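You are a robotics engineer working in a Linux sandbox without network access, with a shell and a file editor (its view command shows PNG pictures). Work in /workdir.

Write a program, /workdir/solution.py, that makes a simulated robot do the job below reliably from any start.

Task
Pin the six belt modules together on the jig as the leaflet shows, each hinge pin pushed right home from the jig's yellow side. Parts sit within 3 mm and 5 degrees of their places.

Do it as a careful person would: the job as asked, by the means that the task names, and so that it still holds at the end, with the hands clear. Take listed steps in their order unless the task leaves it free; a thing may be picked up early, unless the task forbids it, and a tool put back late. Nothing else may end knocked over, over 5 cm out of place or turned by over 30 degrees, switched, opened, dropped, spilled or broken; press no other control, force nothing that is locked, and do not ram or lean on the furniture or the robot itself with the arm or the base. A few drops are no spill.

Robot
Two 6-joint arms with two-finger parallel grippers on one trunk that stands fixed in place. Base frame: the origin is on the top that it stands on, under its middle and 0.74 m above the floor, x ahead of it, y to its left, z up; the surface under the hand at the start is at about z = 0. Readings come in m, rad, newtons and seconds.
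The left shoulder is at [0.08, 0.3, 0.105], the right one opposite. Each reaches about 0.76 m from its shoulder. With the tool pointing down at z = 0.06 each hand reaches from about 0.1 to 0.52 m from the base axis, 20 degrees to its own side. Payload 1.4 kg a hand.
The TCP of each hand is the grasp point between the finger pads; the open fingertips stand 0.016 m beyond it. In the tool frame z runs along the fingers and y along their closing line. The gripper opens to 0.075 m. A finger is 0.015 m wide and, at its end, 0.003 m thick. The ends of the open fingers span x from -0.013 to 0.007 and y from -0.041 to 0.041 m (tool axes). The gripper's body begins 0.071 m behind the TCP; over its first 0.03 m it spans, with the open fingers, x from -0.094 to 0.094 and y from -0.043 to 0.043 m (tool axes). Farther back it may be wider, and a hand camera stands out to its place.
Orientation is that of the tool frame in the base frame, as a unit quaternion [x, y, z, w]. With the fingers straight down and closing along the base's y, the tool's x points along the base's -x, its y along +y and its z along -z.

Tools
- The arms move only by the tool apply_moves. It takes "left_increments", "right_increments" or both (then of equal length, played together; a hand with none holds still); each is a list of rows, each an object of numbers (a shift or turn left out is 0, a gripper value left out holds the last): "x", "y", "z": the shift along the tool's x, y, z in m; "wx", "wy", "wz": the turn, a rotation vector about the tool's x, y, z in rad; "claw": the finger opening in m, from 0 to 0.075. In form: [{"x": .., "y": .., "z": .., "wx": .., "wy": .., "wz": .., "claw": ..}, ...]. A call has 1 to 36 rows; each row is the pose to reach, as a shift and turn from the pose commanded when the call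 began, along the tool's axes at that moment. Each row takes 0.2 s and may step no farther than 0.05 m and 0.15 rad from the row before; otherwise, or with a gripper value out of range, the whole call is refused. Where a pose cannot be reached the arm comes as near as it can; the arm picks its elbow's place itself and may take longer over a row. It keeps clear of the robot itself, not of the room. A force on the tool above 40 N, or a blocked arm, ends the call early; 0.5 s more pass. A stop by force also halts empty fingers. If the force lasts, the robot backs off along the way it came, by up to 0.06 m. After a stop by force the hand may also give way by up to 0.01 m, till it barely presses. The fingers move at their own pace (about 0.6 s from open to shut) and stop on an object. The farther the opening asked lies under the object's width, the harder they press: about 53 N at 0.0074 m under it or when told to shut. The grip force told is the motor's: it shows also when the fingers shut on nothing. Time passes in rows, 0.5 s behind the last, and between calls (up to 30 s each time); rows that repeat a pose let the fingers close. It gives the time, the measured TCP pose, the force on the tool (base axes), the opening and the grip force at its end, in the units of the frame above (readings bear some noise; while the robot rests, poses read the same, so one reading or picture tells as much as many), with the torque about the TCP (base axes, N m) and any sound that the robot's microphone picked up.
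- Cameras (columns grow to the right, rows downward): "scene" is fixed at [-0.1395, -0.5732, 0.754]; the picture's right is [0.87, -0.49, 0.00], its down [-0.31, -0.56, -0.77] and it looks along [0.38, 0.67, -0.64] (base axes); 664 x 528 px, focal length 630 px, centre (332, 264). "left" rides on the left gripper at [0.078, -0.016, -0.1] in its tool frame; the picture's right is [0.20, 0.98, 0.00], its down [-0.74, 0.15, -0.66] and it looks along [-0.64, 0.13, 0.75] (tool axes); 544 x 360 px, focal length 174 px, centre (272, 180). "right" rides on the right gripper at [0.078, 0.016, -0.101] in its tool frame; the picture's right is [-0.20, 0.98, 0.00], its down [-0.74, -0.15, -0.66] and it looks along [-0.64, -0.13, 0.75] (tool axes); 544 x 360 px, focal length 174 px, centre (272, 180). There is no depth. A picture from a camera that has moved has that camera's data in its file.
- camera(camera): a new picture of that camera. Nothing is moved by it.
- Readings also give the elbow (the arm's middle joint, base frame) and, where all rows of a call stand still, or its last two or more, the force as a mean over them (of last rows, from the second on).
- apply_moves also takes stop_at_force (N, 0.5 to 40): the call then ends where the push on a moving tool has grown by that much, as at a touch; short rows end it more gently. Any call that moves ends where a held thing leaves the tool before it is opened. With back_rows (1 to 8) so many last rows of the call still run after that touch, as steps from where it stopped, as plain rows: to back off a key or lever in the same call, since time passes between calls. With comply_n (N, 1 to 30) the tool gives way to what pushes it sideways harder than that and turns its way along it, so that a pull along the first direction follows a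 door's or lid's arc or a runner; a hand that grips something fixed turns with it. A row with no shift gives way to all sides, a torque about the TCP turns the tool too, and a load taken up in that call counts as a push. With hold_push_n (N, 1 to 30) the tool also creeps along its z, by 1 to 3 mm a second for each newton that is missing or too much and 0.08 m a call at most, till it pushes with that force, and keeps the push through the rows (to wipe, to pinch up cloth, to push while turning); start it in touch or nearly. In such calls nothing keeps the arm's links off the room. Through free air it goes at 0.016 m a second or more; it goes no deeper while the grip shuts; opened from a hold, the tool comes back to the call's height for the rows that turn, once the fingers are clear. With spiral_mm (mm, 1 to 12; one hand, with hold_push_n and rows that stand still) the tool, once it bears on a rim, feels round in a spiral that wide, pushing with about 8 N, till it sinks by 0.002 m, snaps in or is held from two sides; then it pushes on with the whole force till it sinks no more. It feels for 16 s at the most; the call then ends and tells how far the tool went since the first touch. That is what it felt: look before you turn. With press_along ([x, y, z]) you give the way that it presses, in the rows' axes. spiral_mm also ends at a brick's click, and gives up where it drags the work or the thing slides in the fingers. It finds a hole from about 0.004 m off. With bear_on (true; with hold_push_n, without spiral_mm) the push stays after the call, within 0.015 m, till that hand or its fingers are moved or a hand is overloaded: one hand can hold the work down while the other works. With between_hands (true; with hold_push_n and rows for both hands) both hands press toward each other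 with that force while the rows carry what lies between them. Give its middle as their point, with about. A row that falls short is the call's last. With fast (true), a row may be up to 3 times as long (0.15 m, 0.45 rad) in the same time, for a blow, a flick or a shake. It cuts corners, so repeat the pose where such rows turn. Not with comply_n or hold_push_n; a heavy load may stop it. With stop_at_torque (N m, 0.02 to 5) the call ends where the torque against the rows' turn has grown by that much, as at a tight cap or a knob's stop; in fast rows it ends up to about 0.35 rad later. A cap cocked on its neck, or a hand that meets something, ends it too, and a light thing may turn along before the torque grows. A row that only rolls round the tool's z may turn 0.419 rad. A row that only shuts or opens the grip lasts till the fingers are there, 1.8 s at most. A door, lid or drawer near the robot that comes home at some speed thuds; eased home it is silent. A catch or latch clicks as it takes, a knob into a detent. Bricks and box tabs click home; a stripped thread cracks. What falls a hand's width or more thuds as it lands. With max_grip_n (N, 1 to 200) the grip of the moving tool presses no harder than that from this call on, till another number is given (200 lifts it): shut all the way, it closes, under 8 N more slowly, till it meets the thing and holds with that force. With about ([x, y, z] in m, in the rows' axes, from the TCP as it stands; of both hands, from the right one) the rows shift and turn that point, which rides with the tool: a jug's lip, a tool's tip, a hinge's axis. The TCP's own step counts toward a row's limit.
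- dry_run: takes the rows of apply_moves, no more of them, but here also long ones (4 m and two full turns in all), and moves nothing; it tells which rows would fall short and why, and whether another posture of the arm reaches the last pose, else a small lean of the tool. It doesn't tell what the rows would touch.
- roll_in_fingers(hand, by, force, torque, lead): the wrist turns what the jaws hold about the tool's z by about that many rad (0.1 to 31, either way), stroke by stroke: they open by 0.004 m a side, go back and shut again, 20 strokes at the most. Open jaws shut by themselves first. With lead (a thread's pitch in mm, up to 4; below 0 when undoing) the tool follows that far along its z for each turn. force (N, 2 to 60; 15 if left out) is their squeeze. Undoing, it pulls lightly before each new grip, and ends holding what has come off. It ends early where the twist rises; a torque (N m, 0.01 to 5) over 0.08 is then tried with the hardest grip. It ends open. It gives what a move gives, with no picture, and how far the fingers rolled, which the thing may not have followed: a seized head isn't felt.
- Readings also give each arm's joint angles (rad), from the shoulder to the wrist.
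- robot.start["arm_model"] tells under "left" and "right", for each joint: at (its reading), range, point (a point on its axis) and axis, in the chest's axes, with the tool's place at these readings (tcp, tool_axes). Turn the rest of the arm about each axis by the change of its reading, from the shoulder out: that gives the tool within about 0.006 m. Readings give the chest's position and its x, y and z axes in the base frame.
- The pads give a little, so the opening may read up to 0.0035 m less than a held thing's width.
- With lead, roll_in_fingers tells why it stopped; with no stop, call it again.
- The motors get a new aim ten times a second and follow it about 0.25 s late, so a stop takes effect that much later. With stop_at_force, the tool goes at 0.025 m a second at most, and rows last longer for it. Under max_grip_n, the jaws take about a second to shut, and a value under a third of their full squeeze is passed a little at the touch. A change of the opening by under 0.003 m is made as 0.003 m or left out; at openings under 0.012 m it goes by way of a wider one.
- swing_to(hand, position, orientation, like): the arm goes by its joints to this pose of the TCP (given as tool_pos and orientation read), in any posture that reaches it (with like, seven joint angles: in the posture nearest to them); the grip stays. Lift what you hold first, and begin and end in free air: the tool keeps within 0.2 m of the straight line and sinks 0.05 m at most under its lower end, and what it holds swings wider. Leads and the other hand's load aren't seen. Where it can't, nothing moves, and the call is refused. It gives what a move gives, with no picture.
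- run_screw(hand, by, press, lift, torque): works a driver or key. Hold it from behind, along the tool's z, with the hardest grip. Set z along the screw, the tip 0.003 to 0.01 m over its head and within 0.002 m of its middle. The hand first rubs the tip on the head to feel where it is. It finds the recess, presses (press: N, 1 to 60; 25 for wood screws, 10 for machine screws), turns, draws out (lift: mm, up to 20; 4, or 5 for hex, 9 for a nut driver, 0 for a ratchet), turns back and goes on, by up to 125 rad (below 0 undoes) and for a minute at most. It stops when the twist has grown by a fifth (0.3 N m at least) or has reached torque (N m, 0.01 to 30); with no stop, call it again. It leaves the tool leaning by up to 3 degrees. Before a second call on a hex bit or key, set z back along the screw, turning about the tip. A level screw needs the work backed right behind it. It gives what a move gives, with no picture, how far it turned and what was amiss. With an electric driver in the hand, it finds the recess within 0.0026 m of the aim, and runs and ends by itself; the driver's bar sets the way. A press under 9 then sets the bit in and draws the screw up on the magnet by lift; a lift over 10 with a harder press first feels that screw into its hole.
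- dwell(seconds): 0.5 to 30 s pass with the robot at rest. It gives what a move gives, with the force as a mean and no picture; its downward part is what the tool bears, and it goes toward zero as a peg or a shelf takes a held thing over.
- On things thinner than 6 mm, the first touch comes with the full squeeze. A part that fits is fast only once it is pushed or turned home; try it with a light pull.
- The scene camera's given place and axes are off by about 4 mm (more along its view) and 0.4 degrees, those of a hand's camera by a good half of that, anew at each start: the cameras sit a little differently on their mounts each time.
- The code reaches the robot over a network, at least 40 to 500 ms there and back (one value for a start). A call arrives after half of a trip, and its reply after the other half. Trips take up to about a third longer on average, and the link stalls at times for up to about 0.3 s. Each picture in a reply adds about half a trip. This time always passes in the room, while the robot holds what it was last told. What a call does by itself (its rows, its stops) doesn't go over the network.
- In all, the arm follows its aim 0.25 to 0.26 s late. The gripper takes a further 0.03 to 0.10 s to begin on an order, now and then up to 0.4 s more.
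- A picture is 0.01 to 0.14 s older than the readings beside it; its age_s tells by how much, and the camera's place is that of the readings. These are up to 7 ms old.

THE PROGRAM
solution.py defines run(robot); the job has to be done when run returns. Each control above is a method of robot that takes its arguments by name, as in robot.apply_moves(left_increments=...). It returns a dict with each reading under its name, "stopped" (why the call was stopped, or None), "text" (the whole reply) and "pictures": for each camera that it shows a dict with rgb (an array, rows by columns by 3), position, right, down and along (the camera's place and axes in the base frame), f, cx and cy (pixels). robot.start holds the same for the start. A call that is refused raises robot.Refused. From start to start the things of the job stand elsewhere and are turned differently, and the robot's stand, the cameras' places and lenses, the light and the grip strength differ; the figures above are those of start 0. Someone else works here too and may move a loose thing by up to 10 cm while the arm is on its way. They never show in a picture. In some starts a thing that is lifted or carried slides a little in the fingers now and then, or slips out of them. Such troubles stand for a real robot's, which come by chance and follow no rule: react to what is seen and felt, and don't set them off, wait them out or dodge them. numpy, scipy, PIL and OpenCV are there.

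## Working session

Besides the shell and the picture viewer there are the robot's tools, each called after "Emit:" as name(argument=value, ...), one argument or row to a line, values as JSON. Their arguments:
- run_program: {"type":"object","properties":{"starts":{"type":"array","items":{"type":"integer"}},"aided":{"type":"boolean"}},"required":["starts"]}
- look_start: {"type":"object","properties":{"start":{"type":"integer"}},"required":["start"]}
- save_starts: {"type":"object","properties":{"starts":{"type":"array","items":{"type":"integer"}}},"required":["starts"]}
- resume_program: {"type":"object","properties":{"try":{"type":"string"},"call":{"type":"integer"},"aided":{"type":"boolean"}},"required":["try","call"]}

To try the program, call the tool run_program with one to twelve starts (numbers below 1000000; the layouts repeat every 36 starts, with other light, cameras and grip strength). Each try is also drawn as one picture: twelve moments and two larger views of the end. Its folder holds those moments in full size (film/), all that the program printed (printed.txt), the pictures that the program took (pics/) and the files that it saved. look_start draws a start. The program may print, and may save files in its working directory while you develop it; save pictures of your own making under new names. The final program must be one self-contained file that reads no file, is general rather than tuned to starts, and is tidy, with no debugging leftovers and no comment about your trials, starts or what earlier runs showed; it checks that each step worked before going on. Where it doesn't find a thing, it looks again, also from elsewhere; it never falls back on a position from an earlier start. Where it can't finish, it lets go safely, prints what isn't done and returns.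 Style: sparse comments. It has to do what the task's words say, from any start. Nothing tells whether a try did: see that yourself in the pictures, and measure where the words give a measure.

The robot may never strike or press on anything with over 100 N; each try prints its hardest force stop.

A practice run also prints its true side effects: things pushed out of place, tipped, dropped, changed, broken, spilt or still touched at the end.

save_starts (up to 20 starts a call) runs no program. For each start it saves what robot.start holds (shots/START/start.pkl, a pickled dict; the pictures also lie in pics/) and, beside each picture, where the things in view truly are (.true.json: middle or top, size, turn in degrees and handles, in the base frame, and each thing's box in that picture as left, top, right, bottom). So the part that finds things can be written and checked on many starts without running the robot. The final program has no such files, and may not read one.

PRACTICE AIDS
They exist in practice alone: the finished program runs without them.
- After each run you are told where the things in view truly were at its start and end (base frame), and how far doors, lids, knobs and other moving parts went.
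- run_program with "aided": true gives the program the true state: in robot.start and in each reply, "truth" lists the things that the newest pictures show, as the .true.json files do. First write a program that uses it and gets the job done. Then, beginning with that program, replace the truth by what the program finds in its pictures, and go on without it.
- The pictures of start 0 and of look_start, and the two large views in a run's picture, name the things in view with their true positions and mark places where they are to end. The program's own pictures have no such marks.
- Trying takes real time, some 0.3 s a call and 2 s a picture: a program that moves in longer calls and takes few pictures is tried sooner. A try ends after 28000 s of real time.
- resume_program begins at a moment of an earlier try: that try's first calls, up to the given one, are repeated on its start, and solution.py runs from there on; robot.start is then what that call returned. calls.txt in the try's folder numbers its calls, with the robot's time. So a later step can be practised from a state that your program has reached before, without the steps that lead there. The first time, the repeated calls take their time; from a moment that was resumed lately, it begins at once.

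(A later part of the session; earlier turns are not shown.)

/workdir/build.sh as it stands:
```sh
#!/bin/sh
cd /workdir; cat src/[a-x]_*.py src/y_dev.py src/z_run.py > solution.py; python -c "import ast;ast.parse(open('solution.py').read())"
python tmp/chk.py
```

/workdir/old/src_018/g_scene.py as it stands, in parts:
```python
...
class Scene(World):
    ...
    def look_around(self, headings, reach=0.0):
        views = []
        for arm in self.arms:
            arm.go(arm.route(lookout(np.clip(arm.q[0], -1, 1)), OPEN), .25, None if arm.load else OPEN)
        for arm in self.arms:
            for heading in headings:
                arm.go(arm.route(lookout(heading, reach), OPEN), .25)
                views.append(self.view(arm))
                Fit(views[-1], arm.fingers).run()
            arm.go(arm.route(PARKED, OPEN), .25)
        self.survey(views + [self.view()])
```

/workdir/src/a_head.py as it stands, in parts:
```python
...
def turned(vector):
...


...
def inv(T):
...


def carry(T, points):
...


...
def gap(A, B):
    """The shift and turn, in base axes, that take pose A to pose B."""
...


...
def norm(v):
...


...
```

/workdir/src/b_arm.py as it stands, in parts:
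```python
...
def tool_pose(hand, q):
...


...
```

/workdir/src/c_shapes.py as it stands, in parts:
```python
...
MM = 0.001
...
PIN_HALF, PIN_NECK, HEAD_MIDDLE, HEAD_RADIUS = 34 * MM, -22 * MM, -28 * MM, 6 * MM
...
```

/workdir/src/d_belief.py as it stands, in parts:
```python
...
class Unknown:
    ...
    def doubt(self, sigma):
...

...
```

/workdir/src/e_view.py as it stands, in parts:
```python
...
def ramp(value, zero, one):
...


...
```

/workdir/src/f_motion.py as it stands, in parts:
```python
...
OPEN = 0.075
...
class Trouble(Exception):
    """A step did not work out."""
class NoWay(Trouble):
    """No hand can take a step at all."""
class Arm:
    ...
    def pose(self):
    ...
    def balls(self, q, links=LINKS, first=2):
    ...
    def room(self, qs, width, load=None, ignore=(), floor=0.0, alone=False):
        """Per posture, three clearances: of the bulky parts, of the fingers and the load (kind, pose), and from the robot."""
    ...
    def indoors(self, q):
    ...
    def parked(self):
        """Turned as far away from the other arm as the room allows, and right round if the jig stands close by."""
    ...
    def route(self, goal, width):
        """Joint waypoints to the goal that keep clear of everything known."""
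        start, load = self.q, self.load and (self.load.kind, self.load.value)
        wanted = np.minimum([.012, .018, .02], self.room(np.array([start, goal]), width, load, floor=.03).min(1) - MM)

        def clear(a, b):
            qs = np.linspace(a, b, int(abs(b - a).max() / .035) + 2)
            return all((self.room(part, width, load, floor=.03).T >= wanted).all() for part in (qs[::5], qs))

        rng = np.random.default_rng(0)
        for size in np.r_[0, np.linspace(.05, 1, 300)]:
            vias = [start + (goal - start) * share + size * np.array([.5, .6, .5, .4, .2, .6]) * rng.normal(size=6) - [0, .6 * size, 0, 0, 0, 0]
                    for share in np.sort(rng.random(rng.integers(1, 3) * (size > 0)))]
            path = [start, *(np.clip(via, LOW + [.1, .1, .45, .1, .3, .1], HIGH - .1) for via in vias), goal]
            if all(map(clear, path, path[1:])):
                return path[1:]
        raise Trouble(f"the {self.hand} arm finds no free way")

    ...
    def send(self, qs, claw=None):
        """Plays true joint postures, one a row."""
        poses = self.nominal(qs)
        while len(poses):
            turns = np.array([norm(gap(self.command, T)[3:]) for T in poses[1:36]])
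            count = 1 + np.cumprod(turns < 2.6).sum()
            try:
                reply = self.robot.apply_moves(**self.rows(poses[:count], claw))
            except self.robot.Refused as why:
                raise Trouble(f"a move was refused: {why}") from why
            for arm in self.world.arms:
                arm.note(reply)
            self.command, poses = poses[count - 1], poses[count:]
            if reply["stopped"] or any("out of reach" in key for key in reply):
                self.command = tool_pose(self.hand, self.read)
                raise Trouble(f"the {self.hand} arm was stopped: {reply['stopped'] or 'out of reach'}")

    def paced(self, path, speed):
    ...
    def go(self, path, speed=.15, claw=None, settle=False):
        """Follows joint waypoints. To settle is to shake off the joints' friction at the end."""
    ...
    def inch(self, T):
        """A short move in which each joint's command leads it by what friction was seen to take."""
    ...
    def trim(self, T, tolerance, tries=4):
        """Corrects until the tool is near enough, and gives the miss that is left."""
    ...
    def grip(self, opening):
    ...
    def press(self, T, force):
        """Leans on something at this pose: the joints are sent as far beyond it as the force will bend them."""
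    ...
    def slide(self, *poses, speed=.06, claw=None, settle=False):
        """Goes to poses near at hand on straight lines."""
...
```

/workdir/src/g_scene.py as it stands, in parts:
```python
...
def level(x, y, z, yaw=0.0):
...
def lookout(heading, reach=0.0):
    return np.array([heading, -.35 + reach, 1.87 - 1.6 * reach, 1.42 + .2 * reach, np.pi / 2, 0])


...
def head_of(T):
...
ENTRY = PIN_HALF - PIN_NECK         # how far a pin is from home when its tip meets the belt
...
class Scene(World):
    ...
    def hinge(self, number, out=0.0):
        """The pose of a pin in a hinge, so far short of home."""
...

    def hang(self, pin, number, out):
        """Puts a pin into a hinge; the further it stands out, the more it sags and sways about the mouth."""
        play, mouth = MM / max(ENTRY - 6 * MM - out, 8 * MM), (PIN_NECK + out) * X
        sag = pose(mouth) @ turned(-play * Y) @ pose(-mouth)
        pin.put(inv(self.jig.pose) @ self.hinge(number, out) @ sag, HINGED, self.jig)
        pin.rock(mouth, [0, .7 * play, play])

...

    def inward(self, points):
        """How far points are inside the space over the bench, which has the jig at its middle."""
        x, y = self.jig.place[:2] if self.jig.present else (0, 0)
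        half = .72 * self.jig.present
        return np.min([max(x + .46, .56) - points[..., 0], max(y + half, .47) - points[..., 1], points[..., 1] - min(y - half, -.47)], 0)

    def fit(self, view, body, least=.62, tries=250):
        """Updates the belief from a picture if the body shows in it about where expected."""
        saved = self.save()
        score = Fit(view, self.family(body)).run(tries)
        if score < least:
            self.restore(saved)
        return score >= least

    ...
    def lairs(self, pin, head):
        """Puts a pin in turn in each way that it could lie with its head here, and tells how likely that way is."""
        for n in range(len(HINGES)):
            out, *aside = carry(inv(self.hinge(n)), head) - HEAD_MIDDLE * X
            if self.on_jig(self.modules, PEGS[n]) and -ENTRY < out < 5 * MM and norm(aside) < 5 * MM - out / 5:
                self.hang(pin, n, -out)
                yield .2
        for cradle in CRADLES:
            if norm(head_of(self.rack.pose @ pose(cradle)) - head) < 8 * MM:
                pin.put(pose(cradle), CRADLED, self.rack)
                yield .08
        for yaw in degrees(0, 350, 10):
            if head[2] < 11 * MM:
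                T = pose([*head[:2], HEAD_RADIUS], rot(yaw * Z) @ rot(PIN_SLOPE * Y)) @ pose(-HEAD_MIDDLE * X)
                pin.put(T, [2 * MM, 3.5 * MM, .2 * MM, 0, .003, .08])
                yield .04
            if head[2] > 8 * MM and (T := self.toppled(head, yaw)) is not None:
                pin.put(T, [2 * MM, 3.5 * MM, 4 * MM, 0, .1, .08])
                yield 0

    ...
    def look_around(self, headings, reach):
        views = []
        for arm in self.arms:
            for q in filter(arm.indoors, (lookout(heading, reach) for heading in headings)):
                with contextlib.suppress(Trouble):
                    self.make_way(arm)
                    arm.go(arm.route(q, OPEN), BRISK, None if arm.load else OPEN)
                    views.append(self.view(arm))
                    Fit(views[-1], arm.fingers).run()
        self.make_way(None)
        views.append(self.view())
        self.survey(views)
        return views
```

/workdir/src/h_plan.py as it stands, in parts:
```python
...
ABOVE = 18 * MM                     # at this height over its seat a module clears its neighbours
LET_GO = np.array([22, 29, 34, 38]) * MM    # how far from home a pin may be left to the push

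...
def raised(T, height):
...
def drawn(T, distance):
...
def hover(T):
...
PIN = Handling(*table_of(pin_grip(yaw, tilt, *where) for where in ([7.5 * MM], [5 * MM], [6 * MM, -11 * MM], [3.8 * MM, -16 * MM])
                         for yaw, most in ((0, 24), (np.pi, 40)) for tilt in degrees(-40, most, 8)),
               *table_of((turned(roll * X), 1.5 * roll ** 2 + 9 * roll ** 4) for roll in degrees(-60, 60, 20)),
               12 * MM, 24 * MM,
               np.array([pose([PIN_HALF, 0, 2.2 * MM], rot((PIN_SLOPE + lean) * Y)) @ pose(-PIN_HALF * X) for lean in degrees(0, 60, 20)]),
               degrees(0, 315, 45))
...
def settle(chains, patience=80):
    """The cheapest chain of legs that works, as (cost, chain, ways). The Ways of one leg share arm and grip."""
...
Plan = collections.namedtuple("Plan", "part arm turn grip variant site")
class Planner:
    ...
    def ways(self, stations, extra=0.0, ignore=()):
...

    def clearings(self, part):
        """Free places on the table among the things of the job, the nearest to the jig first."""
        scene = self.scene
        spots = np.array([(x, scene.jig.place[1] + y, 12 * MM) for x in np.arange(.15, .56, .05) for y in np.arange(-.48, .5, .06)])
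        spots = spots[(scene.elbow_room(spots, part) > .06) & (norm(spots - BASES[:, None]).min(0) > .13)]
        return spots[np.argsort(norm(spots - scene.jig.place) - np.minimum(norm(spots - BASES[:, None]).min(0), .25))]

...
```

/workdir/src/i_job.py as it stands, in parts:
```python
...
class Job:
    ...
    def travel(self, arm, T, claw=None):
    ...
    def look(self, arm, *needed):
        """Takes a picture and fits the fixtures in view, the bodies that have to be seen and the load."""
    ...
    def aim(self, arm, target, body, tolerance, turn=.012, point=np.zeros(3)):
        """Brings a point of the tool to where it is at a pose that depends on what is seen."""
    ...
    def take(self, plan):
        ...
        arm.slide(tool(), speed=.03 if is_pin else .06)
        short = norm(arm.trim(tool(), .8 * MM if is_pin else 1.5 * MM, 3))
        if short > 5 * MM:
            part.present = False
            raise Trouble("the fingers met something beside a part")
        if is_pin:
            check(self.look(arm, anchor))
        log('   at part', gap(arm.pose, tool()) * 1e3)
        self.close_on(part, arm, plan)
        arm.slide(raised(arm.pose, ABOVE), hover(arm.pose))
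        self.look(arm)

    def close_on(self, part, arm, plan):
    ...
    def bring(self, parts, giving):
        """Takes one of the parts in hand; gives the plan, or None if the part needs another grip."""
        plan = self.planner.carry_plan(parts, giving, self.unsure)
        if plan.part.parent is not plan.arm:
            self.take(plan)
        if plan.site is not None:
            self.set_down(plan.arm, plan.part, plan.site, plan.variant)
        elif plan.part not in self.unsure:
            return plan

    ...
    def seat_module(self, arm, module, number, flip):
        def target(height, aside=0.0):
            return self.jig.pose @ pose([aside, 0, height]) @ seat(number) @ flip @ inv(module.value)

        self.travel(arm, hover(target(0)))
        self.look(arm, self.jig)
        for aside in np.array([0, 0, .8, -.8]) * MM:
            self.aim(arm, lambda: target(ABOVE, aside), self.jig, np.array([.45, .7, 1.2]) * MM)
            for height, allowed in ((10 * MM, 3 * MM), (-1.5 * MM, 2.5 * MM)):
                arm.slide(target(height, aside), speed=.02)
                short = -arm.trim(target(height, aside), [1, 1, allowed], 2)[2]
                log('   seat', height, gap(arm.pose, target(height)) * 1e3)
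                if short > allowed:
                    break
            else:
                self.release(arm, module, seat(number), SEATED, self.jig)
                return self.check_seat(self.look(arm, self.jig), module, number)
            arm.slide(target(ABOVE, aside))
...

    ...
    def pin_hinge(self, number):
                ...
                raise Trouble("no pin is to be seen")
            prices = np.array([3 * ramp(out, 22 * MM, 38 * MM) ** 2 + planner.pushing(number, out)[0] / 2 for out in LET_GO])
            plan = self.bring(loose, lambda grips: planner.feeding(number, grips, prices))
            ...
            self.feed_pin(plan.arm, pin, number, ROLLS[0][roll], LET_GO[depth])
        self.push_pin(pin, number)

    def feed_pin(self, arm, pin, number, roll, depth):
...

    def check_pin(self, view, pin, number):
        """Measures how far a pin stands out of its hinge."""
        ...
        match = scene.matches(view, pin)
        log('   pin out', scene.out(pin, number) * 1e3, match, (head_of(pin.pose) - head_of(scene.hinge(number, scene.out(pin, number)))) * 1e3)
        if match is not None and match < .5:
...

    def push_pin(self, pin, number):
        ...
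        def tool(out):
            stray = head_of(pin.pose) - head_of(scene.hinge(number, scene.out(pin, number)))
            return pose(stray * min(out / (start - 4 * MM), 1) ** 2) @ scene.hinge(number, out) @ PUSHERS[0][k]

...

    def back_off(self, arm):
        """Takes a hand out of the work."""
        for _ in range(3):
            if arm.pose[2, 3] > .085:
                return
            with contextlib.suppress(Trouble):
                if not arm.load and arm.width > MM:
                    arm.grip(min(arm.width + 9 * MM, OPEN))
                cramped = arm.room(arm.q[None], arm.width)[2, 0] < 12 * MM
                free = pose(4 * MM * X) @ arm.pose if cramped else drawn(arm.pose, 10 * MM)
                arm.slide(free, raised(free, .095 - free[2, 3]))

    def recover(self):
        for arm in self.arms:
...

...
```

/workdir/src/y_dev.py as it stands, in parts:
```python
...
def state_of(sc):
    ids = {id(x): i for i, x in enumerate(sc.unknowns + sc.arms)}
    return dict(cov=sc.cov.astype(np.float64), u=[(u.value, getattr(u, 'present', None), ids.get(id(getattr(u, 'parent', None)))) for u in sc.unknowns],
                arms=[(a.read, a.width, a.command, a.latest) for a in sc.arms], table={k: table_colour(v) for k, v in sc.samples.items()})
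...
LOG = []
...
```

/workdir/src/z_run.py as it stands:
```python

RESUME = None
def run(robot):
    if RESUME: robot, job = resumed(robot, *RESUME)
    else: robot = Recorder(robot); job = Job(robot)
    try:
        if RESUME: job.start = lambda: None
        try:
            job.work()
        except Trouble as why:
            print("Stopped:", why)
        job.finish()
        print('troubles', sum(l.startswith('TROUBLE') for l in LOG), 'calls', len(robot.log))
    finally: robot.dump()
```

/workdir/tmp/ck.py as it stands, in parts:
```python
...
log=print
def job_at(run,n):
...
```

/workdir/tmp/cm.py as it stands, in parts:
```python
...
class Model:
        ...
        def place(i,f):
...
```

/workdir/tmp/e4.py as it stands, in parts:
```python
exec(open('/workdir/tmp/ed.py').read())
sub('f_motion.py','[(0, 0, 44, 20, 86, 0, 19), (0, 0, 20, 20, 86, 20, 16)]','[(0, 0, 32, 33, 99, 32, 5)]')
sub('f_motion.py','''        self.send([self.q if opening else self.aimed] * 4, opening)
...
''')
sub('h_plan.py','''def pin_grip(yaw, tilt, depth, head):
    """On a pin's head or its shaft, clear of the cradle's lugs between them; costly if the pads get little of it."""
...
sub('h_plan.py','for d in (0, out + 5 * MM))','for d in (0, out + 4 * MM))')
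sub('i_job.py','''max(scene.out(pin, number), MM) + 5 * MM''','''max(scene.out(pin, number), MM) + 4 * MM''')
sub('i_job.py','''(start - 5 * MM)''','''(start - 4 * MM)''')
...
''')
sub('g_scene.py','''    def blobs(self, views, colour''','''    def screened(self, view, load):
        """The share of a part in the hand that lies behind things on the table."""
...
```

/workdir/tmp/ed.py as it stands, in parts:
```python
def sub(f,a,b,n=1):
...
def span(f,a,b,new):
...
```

```bash
cd /workdir && export OMP_NUM_THREADS=1 && cp -r src old/src_034 && cat > tmp/e1.py <<'E'
exec(open('/workdir/tmp/ed.py').read())
# room
span('g_scene.py','    def inward(','    def fit(','''    def inward(self, points):
        """How far points are inside the free space: the jig is at the bench's middle, a cabinet by its near left corner."""
        (x, y), half = (self.jig.place[:2], .72) if self.jig.present else ((0, 0), 0)
        corner = (x - .19, y + .63) if self.jig.present else (.03, .39)
        return np.min([max(x + .46, .56) - points[..., 0], max(y + half, .47) - points[..., 1], points[..., 1] - min(y - half, -.47),
                       norm(np.maximum((points[..., :2] - corner) * [1, -1], 0))], 0)

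''')
sub('g_scene.py','1.42 + .2 * reach, np.pi / 2','1.42, np.pi / 2')
sub('g_scene.py','''            for q in filter(arm.indoors, (lookout(heading, reach) for heading in headings)):
                with contextlib.suppress(Trouble):
''','''            for heading in headings:
                with contextlib.suppress(Trouble, StopIteration):
                    q = next(filter(arm.indoors, (lookout(heading, reach + more) for more in (0, .12, .24))))
''')
sub('f_motion.py','floor=.03','floor=.04',0)
sub('f_motion.py','''            if reply["stopped"] or any("out of reach" in key for key in reply):
                self.command = tool_pose(self.hand, self.read)
                raise Trouble(f"the {self.hand} arm was stopped: {reply['stopped'] or 'out of reach'}")
''','''            lag = gap(self.command, tool_pose(self.hand, self.read))
            if reply["stopped"] or any("out of reach" in key for key in reply) or norm(lag[:3]) > .02 or norm(lag[3:]) > .08:
                self.command = tool_pose(self.hand, self.read)
                raise Trouble(f"the {self.hand} arm fell short: {reply['stopped'] or 'out of reach or held up'}")
''')
# seating
sub('i_job.py','''            for height, allowed in ((10 * MM, 3 * MM), (-1.5 * MM, 2.5 * MM)):
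                arm.slide(target(height, aside), speed=.02)
                short = -arm.trim(target(height, aside), [1, 1, allowed], 2)[2]
                log('   seat', height, gap(arm.pose, target(height)) * 1e3)
                if short > allowed:
''','''            for height in (10 * MM, -1.5 * MM):
                arm.slide(target(height, aside), speed=.02)
                short = -arm.trim(target(height, aside), [1, 1, 2.7 * MM], 2)[2]
                log('   seat', height, gap(arm.pose, target(height)) * 1e3)
                if short > 4 * MM:
''')
# pins
sub('h_plan.py','LET_GO = np.array([22, 29, 34, 38]) * MM    # how far from home a pin may be left to the push',
 'LET_GO = np.array([22, 28, 31.5, 34.5]) * MM    # how far from home a pin may be left; farther out, it tips its module')
sub('h_plan.py','''    def clearings(''','''    def righting(self, pin, number):
        """A grip on a pin that droops from its hinge, from which it can be fed on."""
        holds = PIN.turns[:, None] @ PIN.grips
        tools, end = pin.pose @ holds, self.scene.hinge(number, LET_GO[1]) @ holds
        stations = [(hover(tools), PIN.wide), (tools, PIN.wide), (drawn(end, 14 * MM), 18 * MM), (end, 18 * MM), (end, 5 * MM)]
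        _, _, picks = settle([[[self.ways(stations, PIN.prices + PIN.turn_prices[:, None], [pin])]]])
        if not picks:
            raise NoWay("no hand can get at a drooping pin")
        a, turn, k = picks[0]
        log('RIGHT', self.scene.arms[a].hand, turn, k)
        return Plan(pin, self.scene.arms[a], PIN.turns[turn], PIN.grips[k], None, None)

    def clearings(''')
sub('i_job.py','''        self.close_on(part, arm, plan)
        arm.slide(raised(arm.pose, ABOVE), hover(arm.pose))
        self.look(arm)
''','''        self.close_on(part, arm, plan)
''')
sub('i_job.py','''            self.take(plan)
        if plan.site''','''            self.take(plan)
            plan.arm.slide(raised(plan.arm.pose, ABOVE), hover(plan.arm.pose))
            self.look(plan.arm)
        if plan.site''')
sub('i_job.py',"3 * ramp(out, 22 * MM, 38 * MM) ** 2 +","3 * ramp(out, 22 * MM, 35 * MM) ** 3 +")
span('i_job.py','        self.push_pin(pin, number)\n','    def check_pin(','''        elif norm(scene.stray(pin, number)) > 7 * MM:
            self.right_pin(pin, number)
        self.push_pin(pin, number)

    def feeder(self, pin, number, roll, aside=0.0):
        """The tool's pose as a function of how far out a held pin is."""
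        return lambda out: raised(self.scene.hinge(number, out), aside) @ roll @ inv(pin.value)

    def feed_pin(self, arm, pin, number, roll, depth):
        self.travel(arm, self.feeder(pin, number, roll, ABOVE)(ENTRY + 5 * MM))
        self.look(arm, self.jig)
        for aside in np.array([0, 0, 1.8, -1.8]) * MM:
            target = self.feeder(pin, number, roll, aside)
            self.aim(arm, lambda: target(ENTRY + 5 * MM), self.jig, np.array([1.5, .7, .7]) * MM, .015, carry(pin.value, PIN_HALF * X))
            if self.drive_pin(arm, pin, number, target, depth):
                return
            if pin in self.unsure or arm.width < MM:
                break
        self.unsure.add(pin)
        raise Trouble("a pin does not find its hole")

    def right_pin(self, pin, number):
        plan, out = self.planner.righting(pin, number), self.scene.out(pin, number)
        pin.doubt([3 * MM, 2 * MM, 3 * MM, 0, .05, .03])
        self.take(plan)
        target = self.feeder(pin, number, plan.turn)
        with contextlib.suppress(Trouble):
            plan.arm.slide(target(out), speed=.015)
            self.look(plan.arm, self.jig)
        if not self.drive_pin(plan.arm, pin, number, target, min(LET_GO[1], out - MM)):
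            raise Trouble("a pin does not go further in")

    def drive_pin(self, arm, pin, number, target, depth):
        """Feeds a held pin along its hinge and lets go. Where it sticks too early, it is drawn out again."""
        scene, inward = self.scene, self.jig.pose[:3, 0]
        with contextlib.suppress(Trouble):
            for _ in range(3):
                start = scene.out(pin, number)
                for out in np.linspace(start, depth, max(round((start - depth) / (4 * MM)), 1) + 1)[1:]:
                    arm.inch(target(out))
                    if out + 3 * MM < scene.out(pin, number) < ENTRY - 8 * MM:
                        arm.press(target(out), 3 * inward)
                    log('   fed', round(out * 1e3), gap(pin.pose @ pose(PIN_HALF * X), scene.hinge(number, out) @ pose(PIN_HALF * X))[:3] * 1e3)
                    if scene.out(pin, number) > out + 4 * MM:
                        break
                self.look(arm, self.jig)
                log('   fed to', scene.out(pin, number) * 1e3)
                if not max(depth + .5 * MM, 33 * MM) < scene.out(pin, number) < 42 * MM:
                    break
        if scene.out(pin, number) > 36.5 * MM:
            with contextlib.suppress(Trouble):
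                arm.slide(pose((scene.out(pin, number) - ENTRY - 5 * MM) * inward) @ arm.pose, speed=.03)
        if arm.width < MM or scene.out(pin, number) > ENTRY - 6 * MM:
            return False
        here = arm.pose
        scene.hang(pin, number, scene.out(pin, number))
        self.unsure.discard(pin)
        arm.grip(max(arm.width + 8 * MM, 14 * MM))
        arm.slide(drawn(here, 14 * MM), raised(drawn(here, 14 * MM), 20 * MM))
        self.check_pin(self.look(arm, self.jig), pin, number)
        return True

''')
sub('i_job.py',"match, (head_of(pin.pose) - head_of(scene.hinge(number, scene.out(pin, number)))) * 1e3)","match, scene.stray(pin, number) * 1e3)")
sub('i_job.py','''            stray = head_of(pin.pose) - head_of(scene.hinge(number, scene.out(pin, number)))
            return pose(stray * min''','''            return pose(scene.stray(pin, number) * min''')
span('i_job.py','    def back_off(','    def recover(','''    def back_off(self, arm):
        """Takes a hand out of the work: straight up if it can, else along the fingers or away from the robot."""
        for way in (Z, Z, -arm.pose[:3, 2], Z + X / 2):
            if arm.pose[2, 3] > .085:
                return
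            with contextlib.suppress(Trouble):
                if not arm.load and MM < arm.width < OPEN - 4 * MM:
                    arm.grip(min(arm.width + 9 * MM, OPEN))
                cramped = arm.room(arm.q[None], arm.width)[2, 0] < 12 * MM
                free = pose(4 * MM * X) @ arm.pose if cramped else drawn(arm.pose, 10 * MM)
                arm.slide(free, pose(way * (.095 - free[2, 3]) / max(way[2], .5)) @ free)

''')
sub('g_scene.py','''    def hang(self, pin, number, out):
        """Puts a pin into a hinge; the further it stands out, the more it sags and sways about the mouth."""
        play, mouth = MM / max(ENTRY - 6 * MM - out, 8 * MM), (PIN_NECK + out) * X
        sag = pose(mouth) @ turned(-play * Y) @ pose(-mouth)
''','''    def stray(self, pin, number):
        """How far a pin's head is off its hinge's axis."""
        return head_of(pin.pose) - head_of(self.hinge(number, self.out(pin, number)))

    def hang(self, pin, number, out, droop=0.0):
        """Puts a pin into a hinge; the further it stands out, the more it sags and sways about the mouth."""
        play, mouth = MM / max(ENTRY - 6 * MM - out, 8 * MM), (PIN_NECK + out) * X
        sag = pose(mouth) @ turned(-max(play, droop) * Y) @ pose(-mouth)
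''')
sub('g_scene.py','''norm(aside) < 5 * MM - out / 5:
                self.hang(pin, n, -out)''','''norm(aside) < 5 * MM - out / 2.5:
                self.hang(pin, n, -out, np.arctan2(-aside[1], 6 * MM - out) * (out < -30 * MM))''')
sub('z_run.py',"print('troubles', sum(l.startswith('TROUBLE') for l in LOG), 'calls', len(robot.log))","print('troubles', sum(l.startswith('TROUBLE') for l in LOG), 'odd', sum('!!' in l for l in LOG), 'calls', len(robot.log))")
E
python tmp/e1.py && ./build.sh && cat > tmp/q9.py <<'E'
exec(open('/workdir/tmp/ck.py').read())
job=job_at('034_start251',199); sc=job.scene
for j in ((.255,-.05),(.255,.05),(.255,-.15),(.255,-.2),(.255,.25),(.205,-.2),(.205,-.25),(.205,.2),(.155,-.2),(.155,.25)):
    sc.jig.value=level(*j,0)
    def real(arm,q):
        b=arm.balls(q); return (norm(np.maximum((b[:,:2]-[j[0]-.205,j[1]+.645])*[1,-1],0))-b[:,3]).min()*1e3
    a=sc.arms[0]; sc.jig.present=False
    qs=[next(filter(a.indoors,(lookout(h,m) for m in (0,.12,.24))),None) for h in (1.25,.5,-.25,-1.)]
    sc.jig.present=True
    print(j,[(round(x.parked[0],2),x.indoors(x.parked)) for x in sc.arms],round(real(a,a.parked)),[None if q is None else (round(q[1]+.35,2),round(real(a,q))) for q in qs])
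E
python tmp/q9.py | sed 's/np.float64//g; s/np.True_/T/g'
```

```text
(0.255, -0.05) [((-1.2), T), ((-1.5), T)] 59 [((0.24), 237), ((0.12), 226), ((0.0), 252), None]
(0.255, 0.05) [((-1.5), T), ((-1.2), T)] 36 [((0.24), 337), ((0.12), 326), ((0.0), 337), None]
(0.255, -0.15) [((-0.6), T), ((-1.5), T)] 126 [((0.24), 137), ((0.12), 126), ((0.0), 153), None]
(0.255, -0.2) [((-0.45), T), ((-1.5), T)] 85 [((0.24), 87), ((0.12), 76), ((0.0), 103), None]
(0.255, 0.25) [((-1.5), T), ((-0.15), T)] 236 [((0.24), 537), ((0.12), 526), ((0.0), 523), None]
(0.205, -0.2) [((-0.45), T), ((-2.5), T)] 107 [((0.24), 98), ((0.12), 78), ((0.0), 106), None]
(0.205, -0.25) [((-0.15), T), ((-2.5), T)] 72 [((0.24), 54), ((0.12), 30), ((0.0), 57), None]
(0.205, 0.2) [((-2.5), T), ((-0.45), T)] 229 [((0.24), 490), ((0.12), 476), ((0.0), 494), None]
(0.155, -0.2) [((-0.45), T), ((-2.5), T)] 137 [((0.24), 124), ((0.12), 96), ((0.0), 118), None]
(0.155, 0.25) [((-2.5), T), ((-0.15), T)] 279 [((0.24), 546), ((0.12), 531), ((0.0), 558), None]
```

```bash
cd /workdir && ls && cat build.sh && wc -l src/* && cat src/a_head.py src/b_arm.py src/c_shapes.py
```

```text
build.sh
cal.py
old
pics
runs
shots
solution.py
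src
start0
tmp
#!/bin/sh
cd /workdir; cat src/[a-x]_*.py src/y_dev.py src/z_run.py > solution.py; python -c "import ast;ast.parse(open('solution.py').read())"
python tmp/chk.py
    68 src/a_head.py
    65 src/b_arm.py
   131 src/c_shapes.py
   116 src/d_belief.py
   289 src/e_view.py
   312 src/f_motion.py
   322 src/g_scene.py
   252 src/h_plan.py
   450 src/i_job.py
    70 src/y_dev.py
    14 src/z_run.py
  2089 total
import collections
import contextlib
import itertools

import cv2
import numpy as np
from scipy.spatial import ConvexHull
from scipy.spatial.transform import Rotation

X, Y, Z = np.eye(3)


# ---------------------------------------------------------------- poses

def rot(vector):
    return cv2.Rodrigues(np.asarray(vector, float))[0]


def rotvec(matrix):
    return Rotation.from_matrix(matrix).as_rotvec()


def pose(p=(0, 0, 0), R=np.eye(3)):
    T = np.eye(4)
    T[:3, :3], T[:3, 3] = R, p
    return T


def turned(vector):
    return pose(R=rot(vector))


def degrees(first, last, step):
    return np.radians(np.arange(first, last + 1, step))


def inv(T):
    return pose(-T[:3, :3].T @ T[:3, 3], T[:3, :3].T)


def carry(T, points):
    points = np.asarray(points)
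    return points @ T[..., :3, :3].swapaxes(-1, -2) + (T[..., None, :3, 3] if points.ndim > 1 else T[..., :3, 3])


def nudged(T, step):
    return pose(T[:3, 3] + step[:3], rot(step[3:]) @ T[:3, :3])


def gap(A, B):
    """The shift and turn, in base axes, that take pose A to pose B."""
    return np.r_[B[:3, 3] - A[:3, 3], rotvec(B[:3, :3] @ A[:3, :3].T)]


def skew(v):
    return np.array([[0, -v[2], v[1]], [v[2], 0, -v[0]], [-v[1], v[0], 0]])


def norm(v):
    return np.linalg.norm(v, axis=-1)


def unit(v):
    return v / np.maximum(norm(v), 1e-12)[..., None]


def dot(a, b):
    return (a * b).sum(-1)


# ---------------------------------------------------------------- kinematics
# Joint values are those of the left arm; the right arm is its mirror image.

SIDE = {"left": 1, "right": -1}
LOW = np.array([-2.583, -1.536, 0.035, -1.536, 0.035, -2.059])
HIGH = np.array([3.019, 2.059, 3.054, 1.536, 3.107, 2.059])
OFFSETS = np.array([[.06, .3, 0], [.02, 0, .105], [0, 0, .264], [-.06, 0, .245], [0, 0, .074], [0, 0, .1663]])
BASES = np.array([OFFSETS[0], OFFSETS[0] * [1, -1, 1]])
AXES = np.array([-Z, Y, Y, Y, -X, -Z])
ZEROS = np.array([0, 0, 0, 0, np.pi / 2, 0])
TCP_OFFSET = 0.044
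DOWN = np.diag([-1., 1., -1.])


def link_frames(hand, q):
    """Frames of the six links for joint values (..., 6); the last one is the tool's."""
    q = np.asarray(q) - ZEROS
    frames, T = [], np.eye(4)
    for j, (offset, axis) in enumerate(zip(OFFSETS, AXES)):
        K, angle = skew(axis), q[..., j, None, None]
        step = np.tile(pose(offset), q.shape[:-1] + (1, 1))
        step[..., :3, :3] += np.sin(angle) * K + (1 - np.cos(angle)) * (K @ K)
        T = T @ step
        frames.append(T)
    frames[-1] = T @ pose(TCP_OFFSET * X)
    mirror = np.array([1, SIDE[hand], 1, 1])
    return np.stack(frames, -3) * np.outer(mirror, mirror)


def tool_pose(hand, q):
    return link_frames(hand, q)[..., 5, :, :]


def joints_for(hand, T):
    """Joint values for tool poses (..., 4, 4); NaN where the arm is too short."""
    mirror = np.array([1, SIDE[hand], 1, 1])
    T = T * np.outer(mirror, mirror)
    x, y, z, p = np.moveaxis(T[..., :3, :], -1, 0)
    wrist = p - OFFSETS[5, 2] * z - TCP_OFFSET * x - OFFSETS[0]
    heading = np.arctan2(wrist[..., 1], wrist[..., 0])
    out = np.stack([np.cos(heading), np.sin(heading), 0 * heading], -1)
    across = np.cross(Z, out)
    pitch = np.arctan2(dot(z, out), z[..., 2]) % (2 * np.pi)
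    u = dot(wrist, out) - OFFSETS[4, 2] * np.sin(pitch) - OFFSETS[1, 0]
    v = wrist[..., 2] - OFFSETS[4, 2] * np.cos(pitch) - OFFSETS[1, 2]
    upper, fore = norm(OFFSETS[2:4])
    with np.errstate(invalid="ignore"):
        bend = np.arccos((u * u + v * v - upper ** 2 - fore ** 2) / (2 * upper * fore))
    shoulder = np.arctan2(u, v) - np.arctan2(fore * np.sin(bend), upper + fore * np.cos(bend))
    elbow = bend + np.arctan2(-OFFSETS[3, 0], OFFSETS[3, 2])
    return np.stack([-heading, shoulder, elbow, pitch - shoulder - elbow,
                     np.arccos(np.clip(-dot(z, across), -1, 1)),
                     np.arctan2(-dot(x, across), dot(y, across))], -1)


def slack(q):
    """How far the joints are from their limits, in rad."""
    return np.nan_to_num(np.minimum(q - LOW, HIGH - q), nan=-1).min(-1)


def jacobian(hand, q):
    T = tool_pose(hand, q)
    return np.stack([gap(T, moved) for moved in tool_pose(hand, q + 1e-5 * np.eye(6))], 1) / 1e-5


# ---------------------------------------------------------------- shapes (drawn in mm)

MM = 0.001
TABLE, WHITE, BLUE, YELLOW, ORANGE, DARK, STEEL, OTHER = range(8)


def box(x0, x1, y0, y1, z0, z1):
    return np.array(list(itertools.product((x0, x1), (y0, y1), (z0, z1))), float)


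def lathe(profile, y=0.0, sides=16):
    angles = (np.arange(sides) + .5) * 2 * np.pi / sides
    return np.array([(x, y + 1.006 * r * np.cos(a), 1.006 * r * np.sin(a)) for x, r in profile for a in angles])


class Solid:
    """A convex piece of one colour."""

    def __init__(self, corners, colour, outlined=True):
        self.corners, self.colour, self.edges = corners * MM, colour, []
        hull = ConvexHull(self.corners)
        self.planes = np.unique(hull.equations.round(7), axis=0)
        self.centre = self.corners.mean(0)
        self.radius = norm(self.corners - self.centre).max()
        normals = hull.equations[:, :3]
        for i, k in itertools.product(range(len(normals) * outlined), range(3)):
            j = hull.neighbors[i, k]
            if j > i and normals[i] @ normals[j] < .9999:
                self.edges.append((*self.corners[np.delete(hull.simplices[i], k)], normals[i], normals[j]))

    def outside(self, points):
        """A lower bound of the distance; below zero inside."""
        beyond = norm(np.maximum(np.maximum(self.corners.min(0) - points, points - self.corners.max(0)), 0))
        return np.maximum((points @ self.planes[:, :3].T + self.planes[:, 3]).max(-1), np.where(beyond > 0, beyond, -1))

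    def entry(self, origin, rays):
        slope = rays @ self.planes[:, :3].T
        with np.errstate(divide="ignore", invalid="ignore"):
            t = -(self.planes[:, :3] @ origin + self.planes[:, 3]) / slope
        near, far = np.where(slope < 0, t, 0).max(1), np.where(slope > 0, t, np.inf).min(1)
        return np.where(near < far - 1e-4, near, np.inf)


class Shape:
    """Solids with sample points on their edges, and coarser blocks to keep clear of."""

    def __init__(self, solids, blocks=(), spacing=1.5 * MM):
        self.solids, self.blocks = solids, [Solid(b, OTHER, False) for b in blocks]
        self.corners = np.vstack([s.corners for s in solids])
        samples = [np.zeros((0, 13))]
        for solid in solids:
            twins = [s for s in solids if s is not solid and s.colour == solid.colour]
            rows = [np.r_[a + (b - a) * (k + .5) / n, unit(b - a), n1, n2, norm(b - a) / n]
                    for a, b, n1, n2 in solid.edges for n in [round(norm(b - a) / spacing)] for k in range(n)]
            rows = np.reshape(rows, (-1, 13))
            for twin in twins:
                rows = rows[twin.outside(rows[:, :3]) > 1e-5]
            samples.append(rows)
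        self.points, self.tangents, self.faces_a, self.faces_b, lengths = np.split(np.vstack(samples), [3, 6, 9, 12], 1)
        self.lengths = lengths[:, 0]


def module_shape(colour):
    """x runs along the hinges; the origin is the middle of the slot."""
    solids, blocks = [], [box(-27.5, 27.5, -10.2, 10.2, -8, 8)]
    for turn in ([1, 1, 1], [-1, -1, 1]):
        solids += [Solid(box(11, 27.5, -10.2, 10.2, -7.9, 7.9) * turn, colour),
                   Solid(box(-11, 11, 5, 10.2, -7.9, 7.9) * turn, colour)]
        for x in (23.3, 4.65, -14.):
            solids += [Solid(lathe([(x - 4.2, 7.6), (x + 4.2, 7.6)], 19.1) * turn, colour),
                       Solid(box(x - 4.2, x + 4.2, 10.2, 19.1, -7.45, 7.45) * turn, colour, False)]
        blocks.append(lathe([(-18.2, 7.8), (27.5, 7.8)], 19.1, 8) * turn)
    if colour == BLUE:
        blocks.append(box(-26.8, 26.8, -2.3, 2.3, 7.9, 35.9))
        solids.append(Solid(blocks[-1], colour))
    return Shape(solids, blocks)


def jig_shape():
    blocks = [box(-29.6, 29.6, -149.7, 149.7, 0, 5.1), box(-17.9, 17.9, -124.6, 124.6, 5.1, 35.2)]
    solids = [Solid(b, DARK) for b in blocks]
    solids += [Solid(box(-29.7, -17.9, -125, 125, 5.1, 5.3), YELLOW), Solid(box(-18.1, -17.9, -125, 125, 5.7, 29.5), YELLOW)]
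    for y in PEGS / MM:
        peg = np.vstack([box(-10.5, 10.5, -4.5, 4.5, 35.2, 43.2), box(-8.65, 8.65, -2.7, 2.7, 49.4, 49.4)])
        solids.append(Solid(peg + y * Y, STEEL))
    return Shape(solids, blocks + [box(-10.5, 10.5, -99.5, 99.5, 35.2, 49.4)], 2 * MM)


def pin_shape():
    """x runs from the head to the tip."""
    head, shaft = [(-34, 6), (-22, 6)], [(-22, 2.58), (28, 2.58), (34, 1.2)]
    return Shape([Solid(lathe(head), ORANGE), Solid(lathe(shaft, sides=12), STEEL)],
                 [lathe(head, sides=8), lathe(shaft, sides=8)], 1.0 * MM)


def rack_shape():
    rails = (-23.7, -17.8), (17.3, 23)
    blocks = [box(-24.1, 26.5, -104.6, 104.6, .8, 3.7)] + [box(*x, -104.5, 104.5, 3.7, 17.1) for x in rails]
    middles = [y * Y for y in CRADLES[:, 1] / MM]
    lugs = [box(*x, 3.6 * side, 6.1 * side, 17.1, 20.8) + y for x in rails for y in middles for side in (1, -1)]
    return Shape([Solid(b, DARK) for b in blocks + lugs], blocks + [box(*rails[0], -6.5, 6.5, 17, 22) + y for y in middles], 2 * MM)


def leaflet_shape():
    """The printed side faces -x; the origin is the middle of its foot."""
    prism = np.array([(x, y, z) for y in (-210, 210) for x, z in ((0, 0), (193, 0), (116, 265), (108, 265))], float)
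    return Shape([Solid(prism, OTHER, False)], [prism])


def finger_shape(side):
    """In the tool's axes, with the pad at y = 0."""
    cuts = [[(6, 0, 14.2), (6, 2.7, 14.2), (-5.8, 0, 13.3), (-5.8, 2.7, 13.3)],
            [(6.4, .7, -12.8), (6.4, 7.3, -12.8), (-29.6, .9, -12.8), (-29.6, 3.6, -12.8)],
            [(6.4, 3.4, -54.5), (6.4, 24.8, -54.5), (-57.5, 2.3, -54.5), (-57.5, 5, -54.5)]]
    solids = [Solid(np.array(a + b) * [1, side, 1], DARK) for a, b in zip(cuts, cuts[1:])]
    blocks = [np.array(cuts[0] + cuts[1]), np.vstack([box(-31, 6.4, 1, 9, -12.8, -12.8), box(-60, 6.4, 3, 25, -54.5, -54.5)])]
    return Shape(solids + [Solid(box(-60, 8, 1, 27, -71, -54.5) * [1, side, 1], DARK, False)], blocks, 2 * MM)


PEGS = (2.5 - np.arange(6)) * 38 * MM
HINGES = (PEGS[1:] + PEGS[:-1]) / 2
BELT = (WHITE, BLUE, WHITE, WHITE, BLUE, WHITE)     # the leaflet's order, from the left
BELT_HEIGHT, BELT_HALF_WIDTH, MODULE_HALF_HEIGHT = 43.2 * MM, 27.5 * MM, 8 * MM
PIN_HALF, PIN_NECK, HEAD_MIDDLE, HEAD_RADIUS = 34 * MM, -22 * MM, -28 * MM, 6 * MM
CRADLES = np.array([(-3.4, y, 20.6) for y in (86, 41, 0, -45, -86)]) * MM

SHAPES = {WHITE: module_shape(WHITE), BLUE: module_shape(BLUE), ORANGE: pin_shape(), "jig": jig_shape(),
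          "rack": rack_shape(), "leaflet": leaflet_shape(), "finger+": finger_shape(1), "finger-": finger_shape(-1),
          "palm": Shape([Solid(box(-94, 12, -45, 45, -92, -57), DARK, False)])}
```

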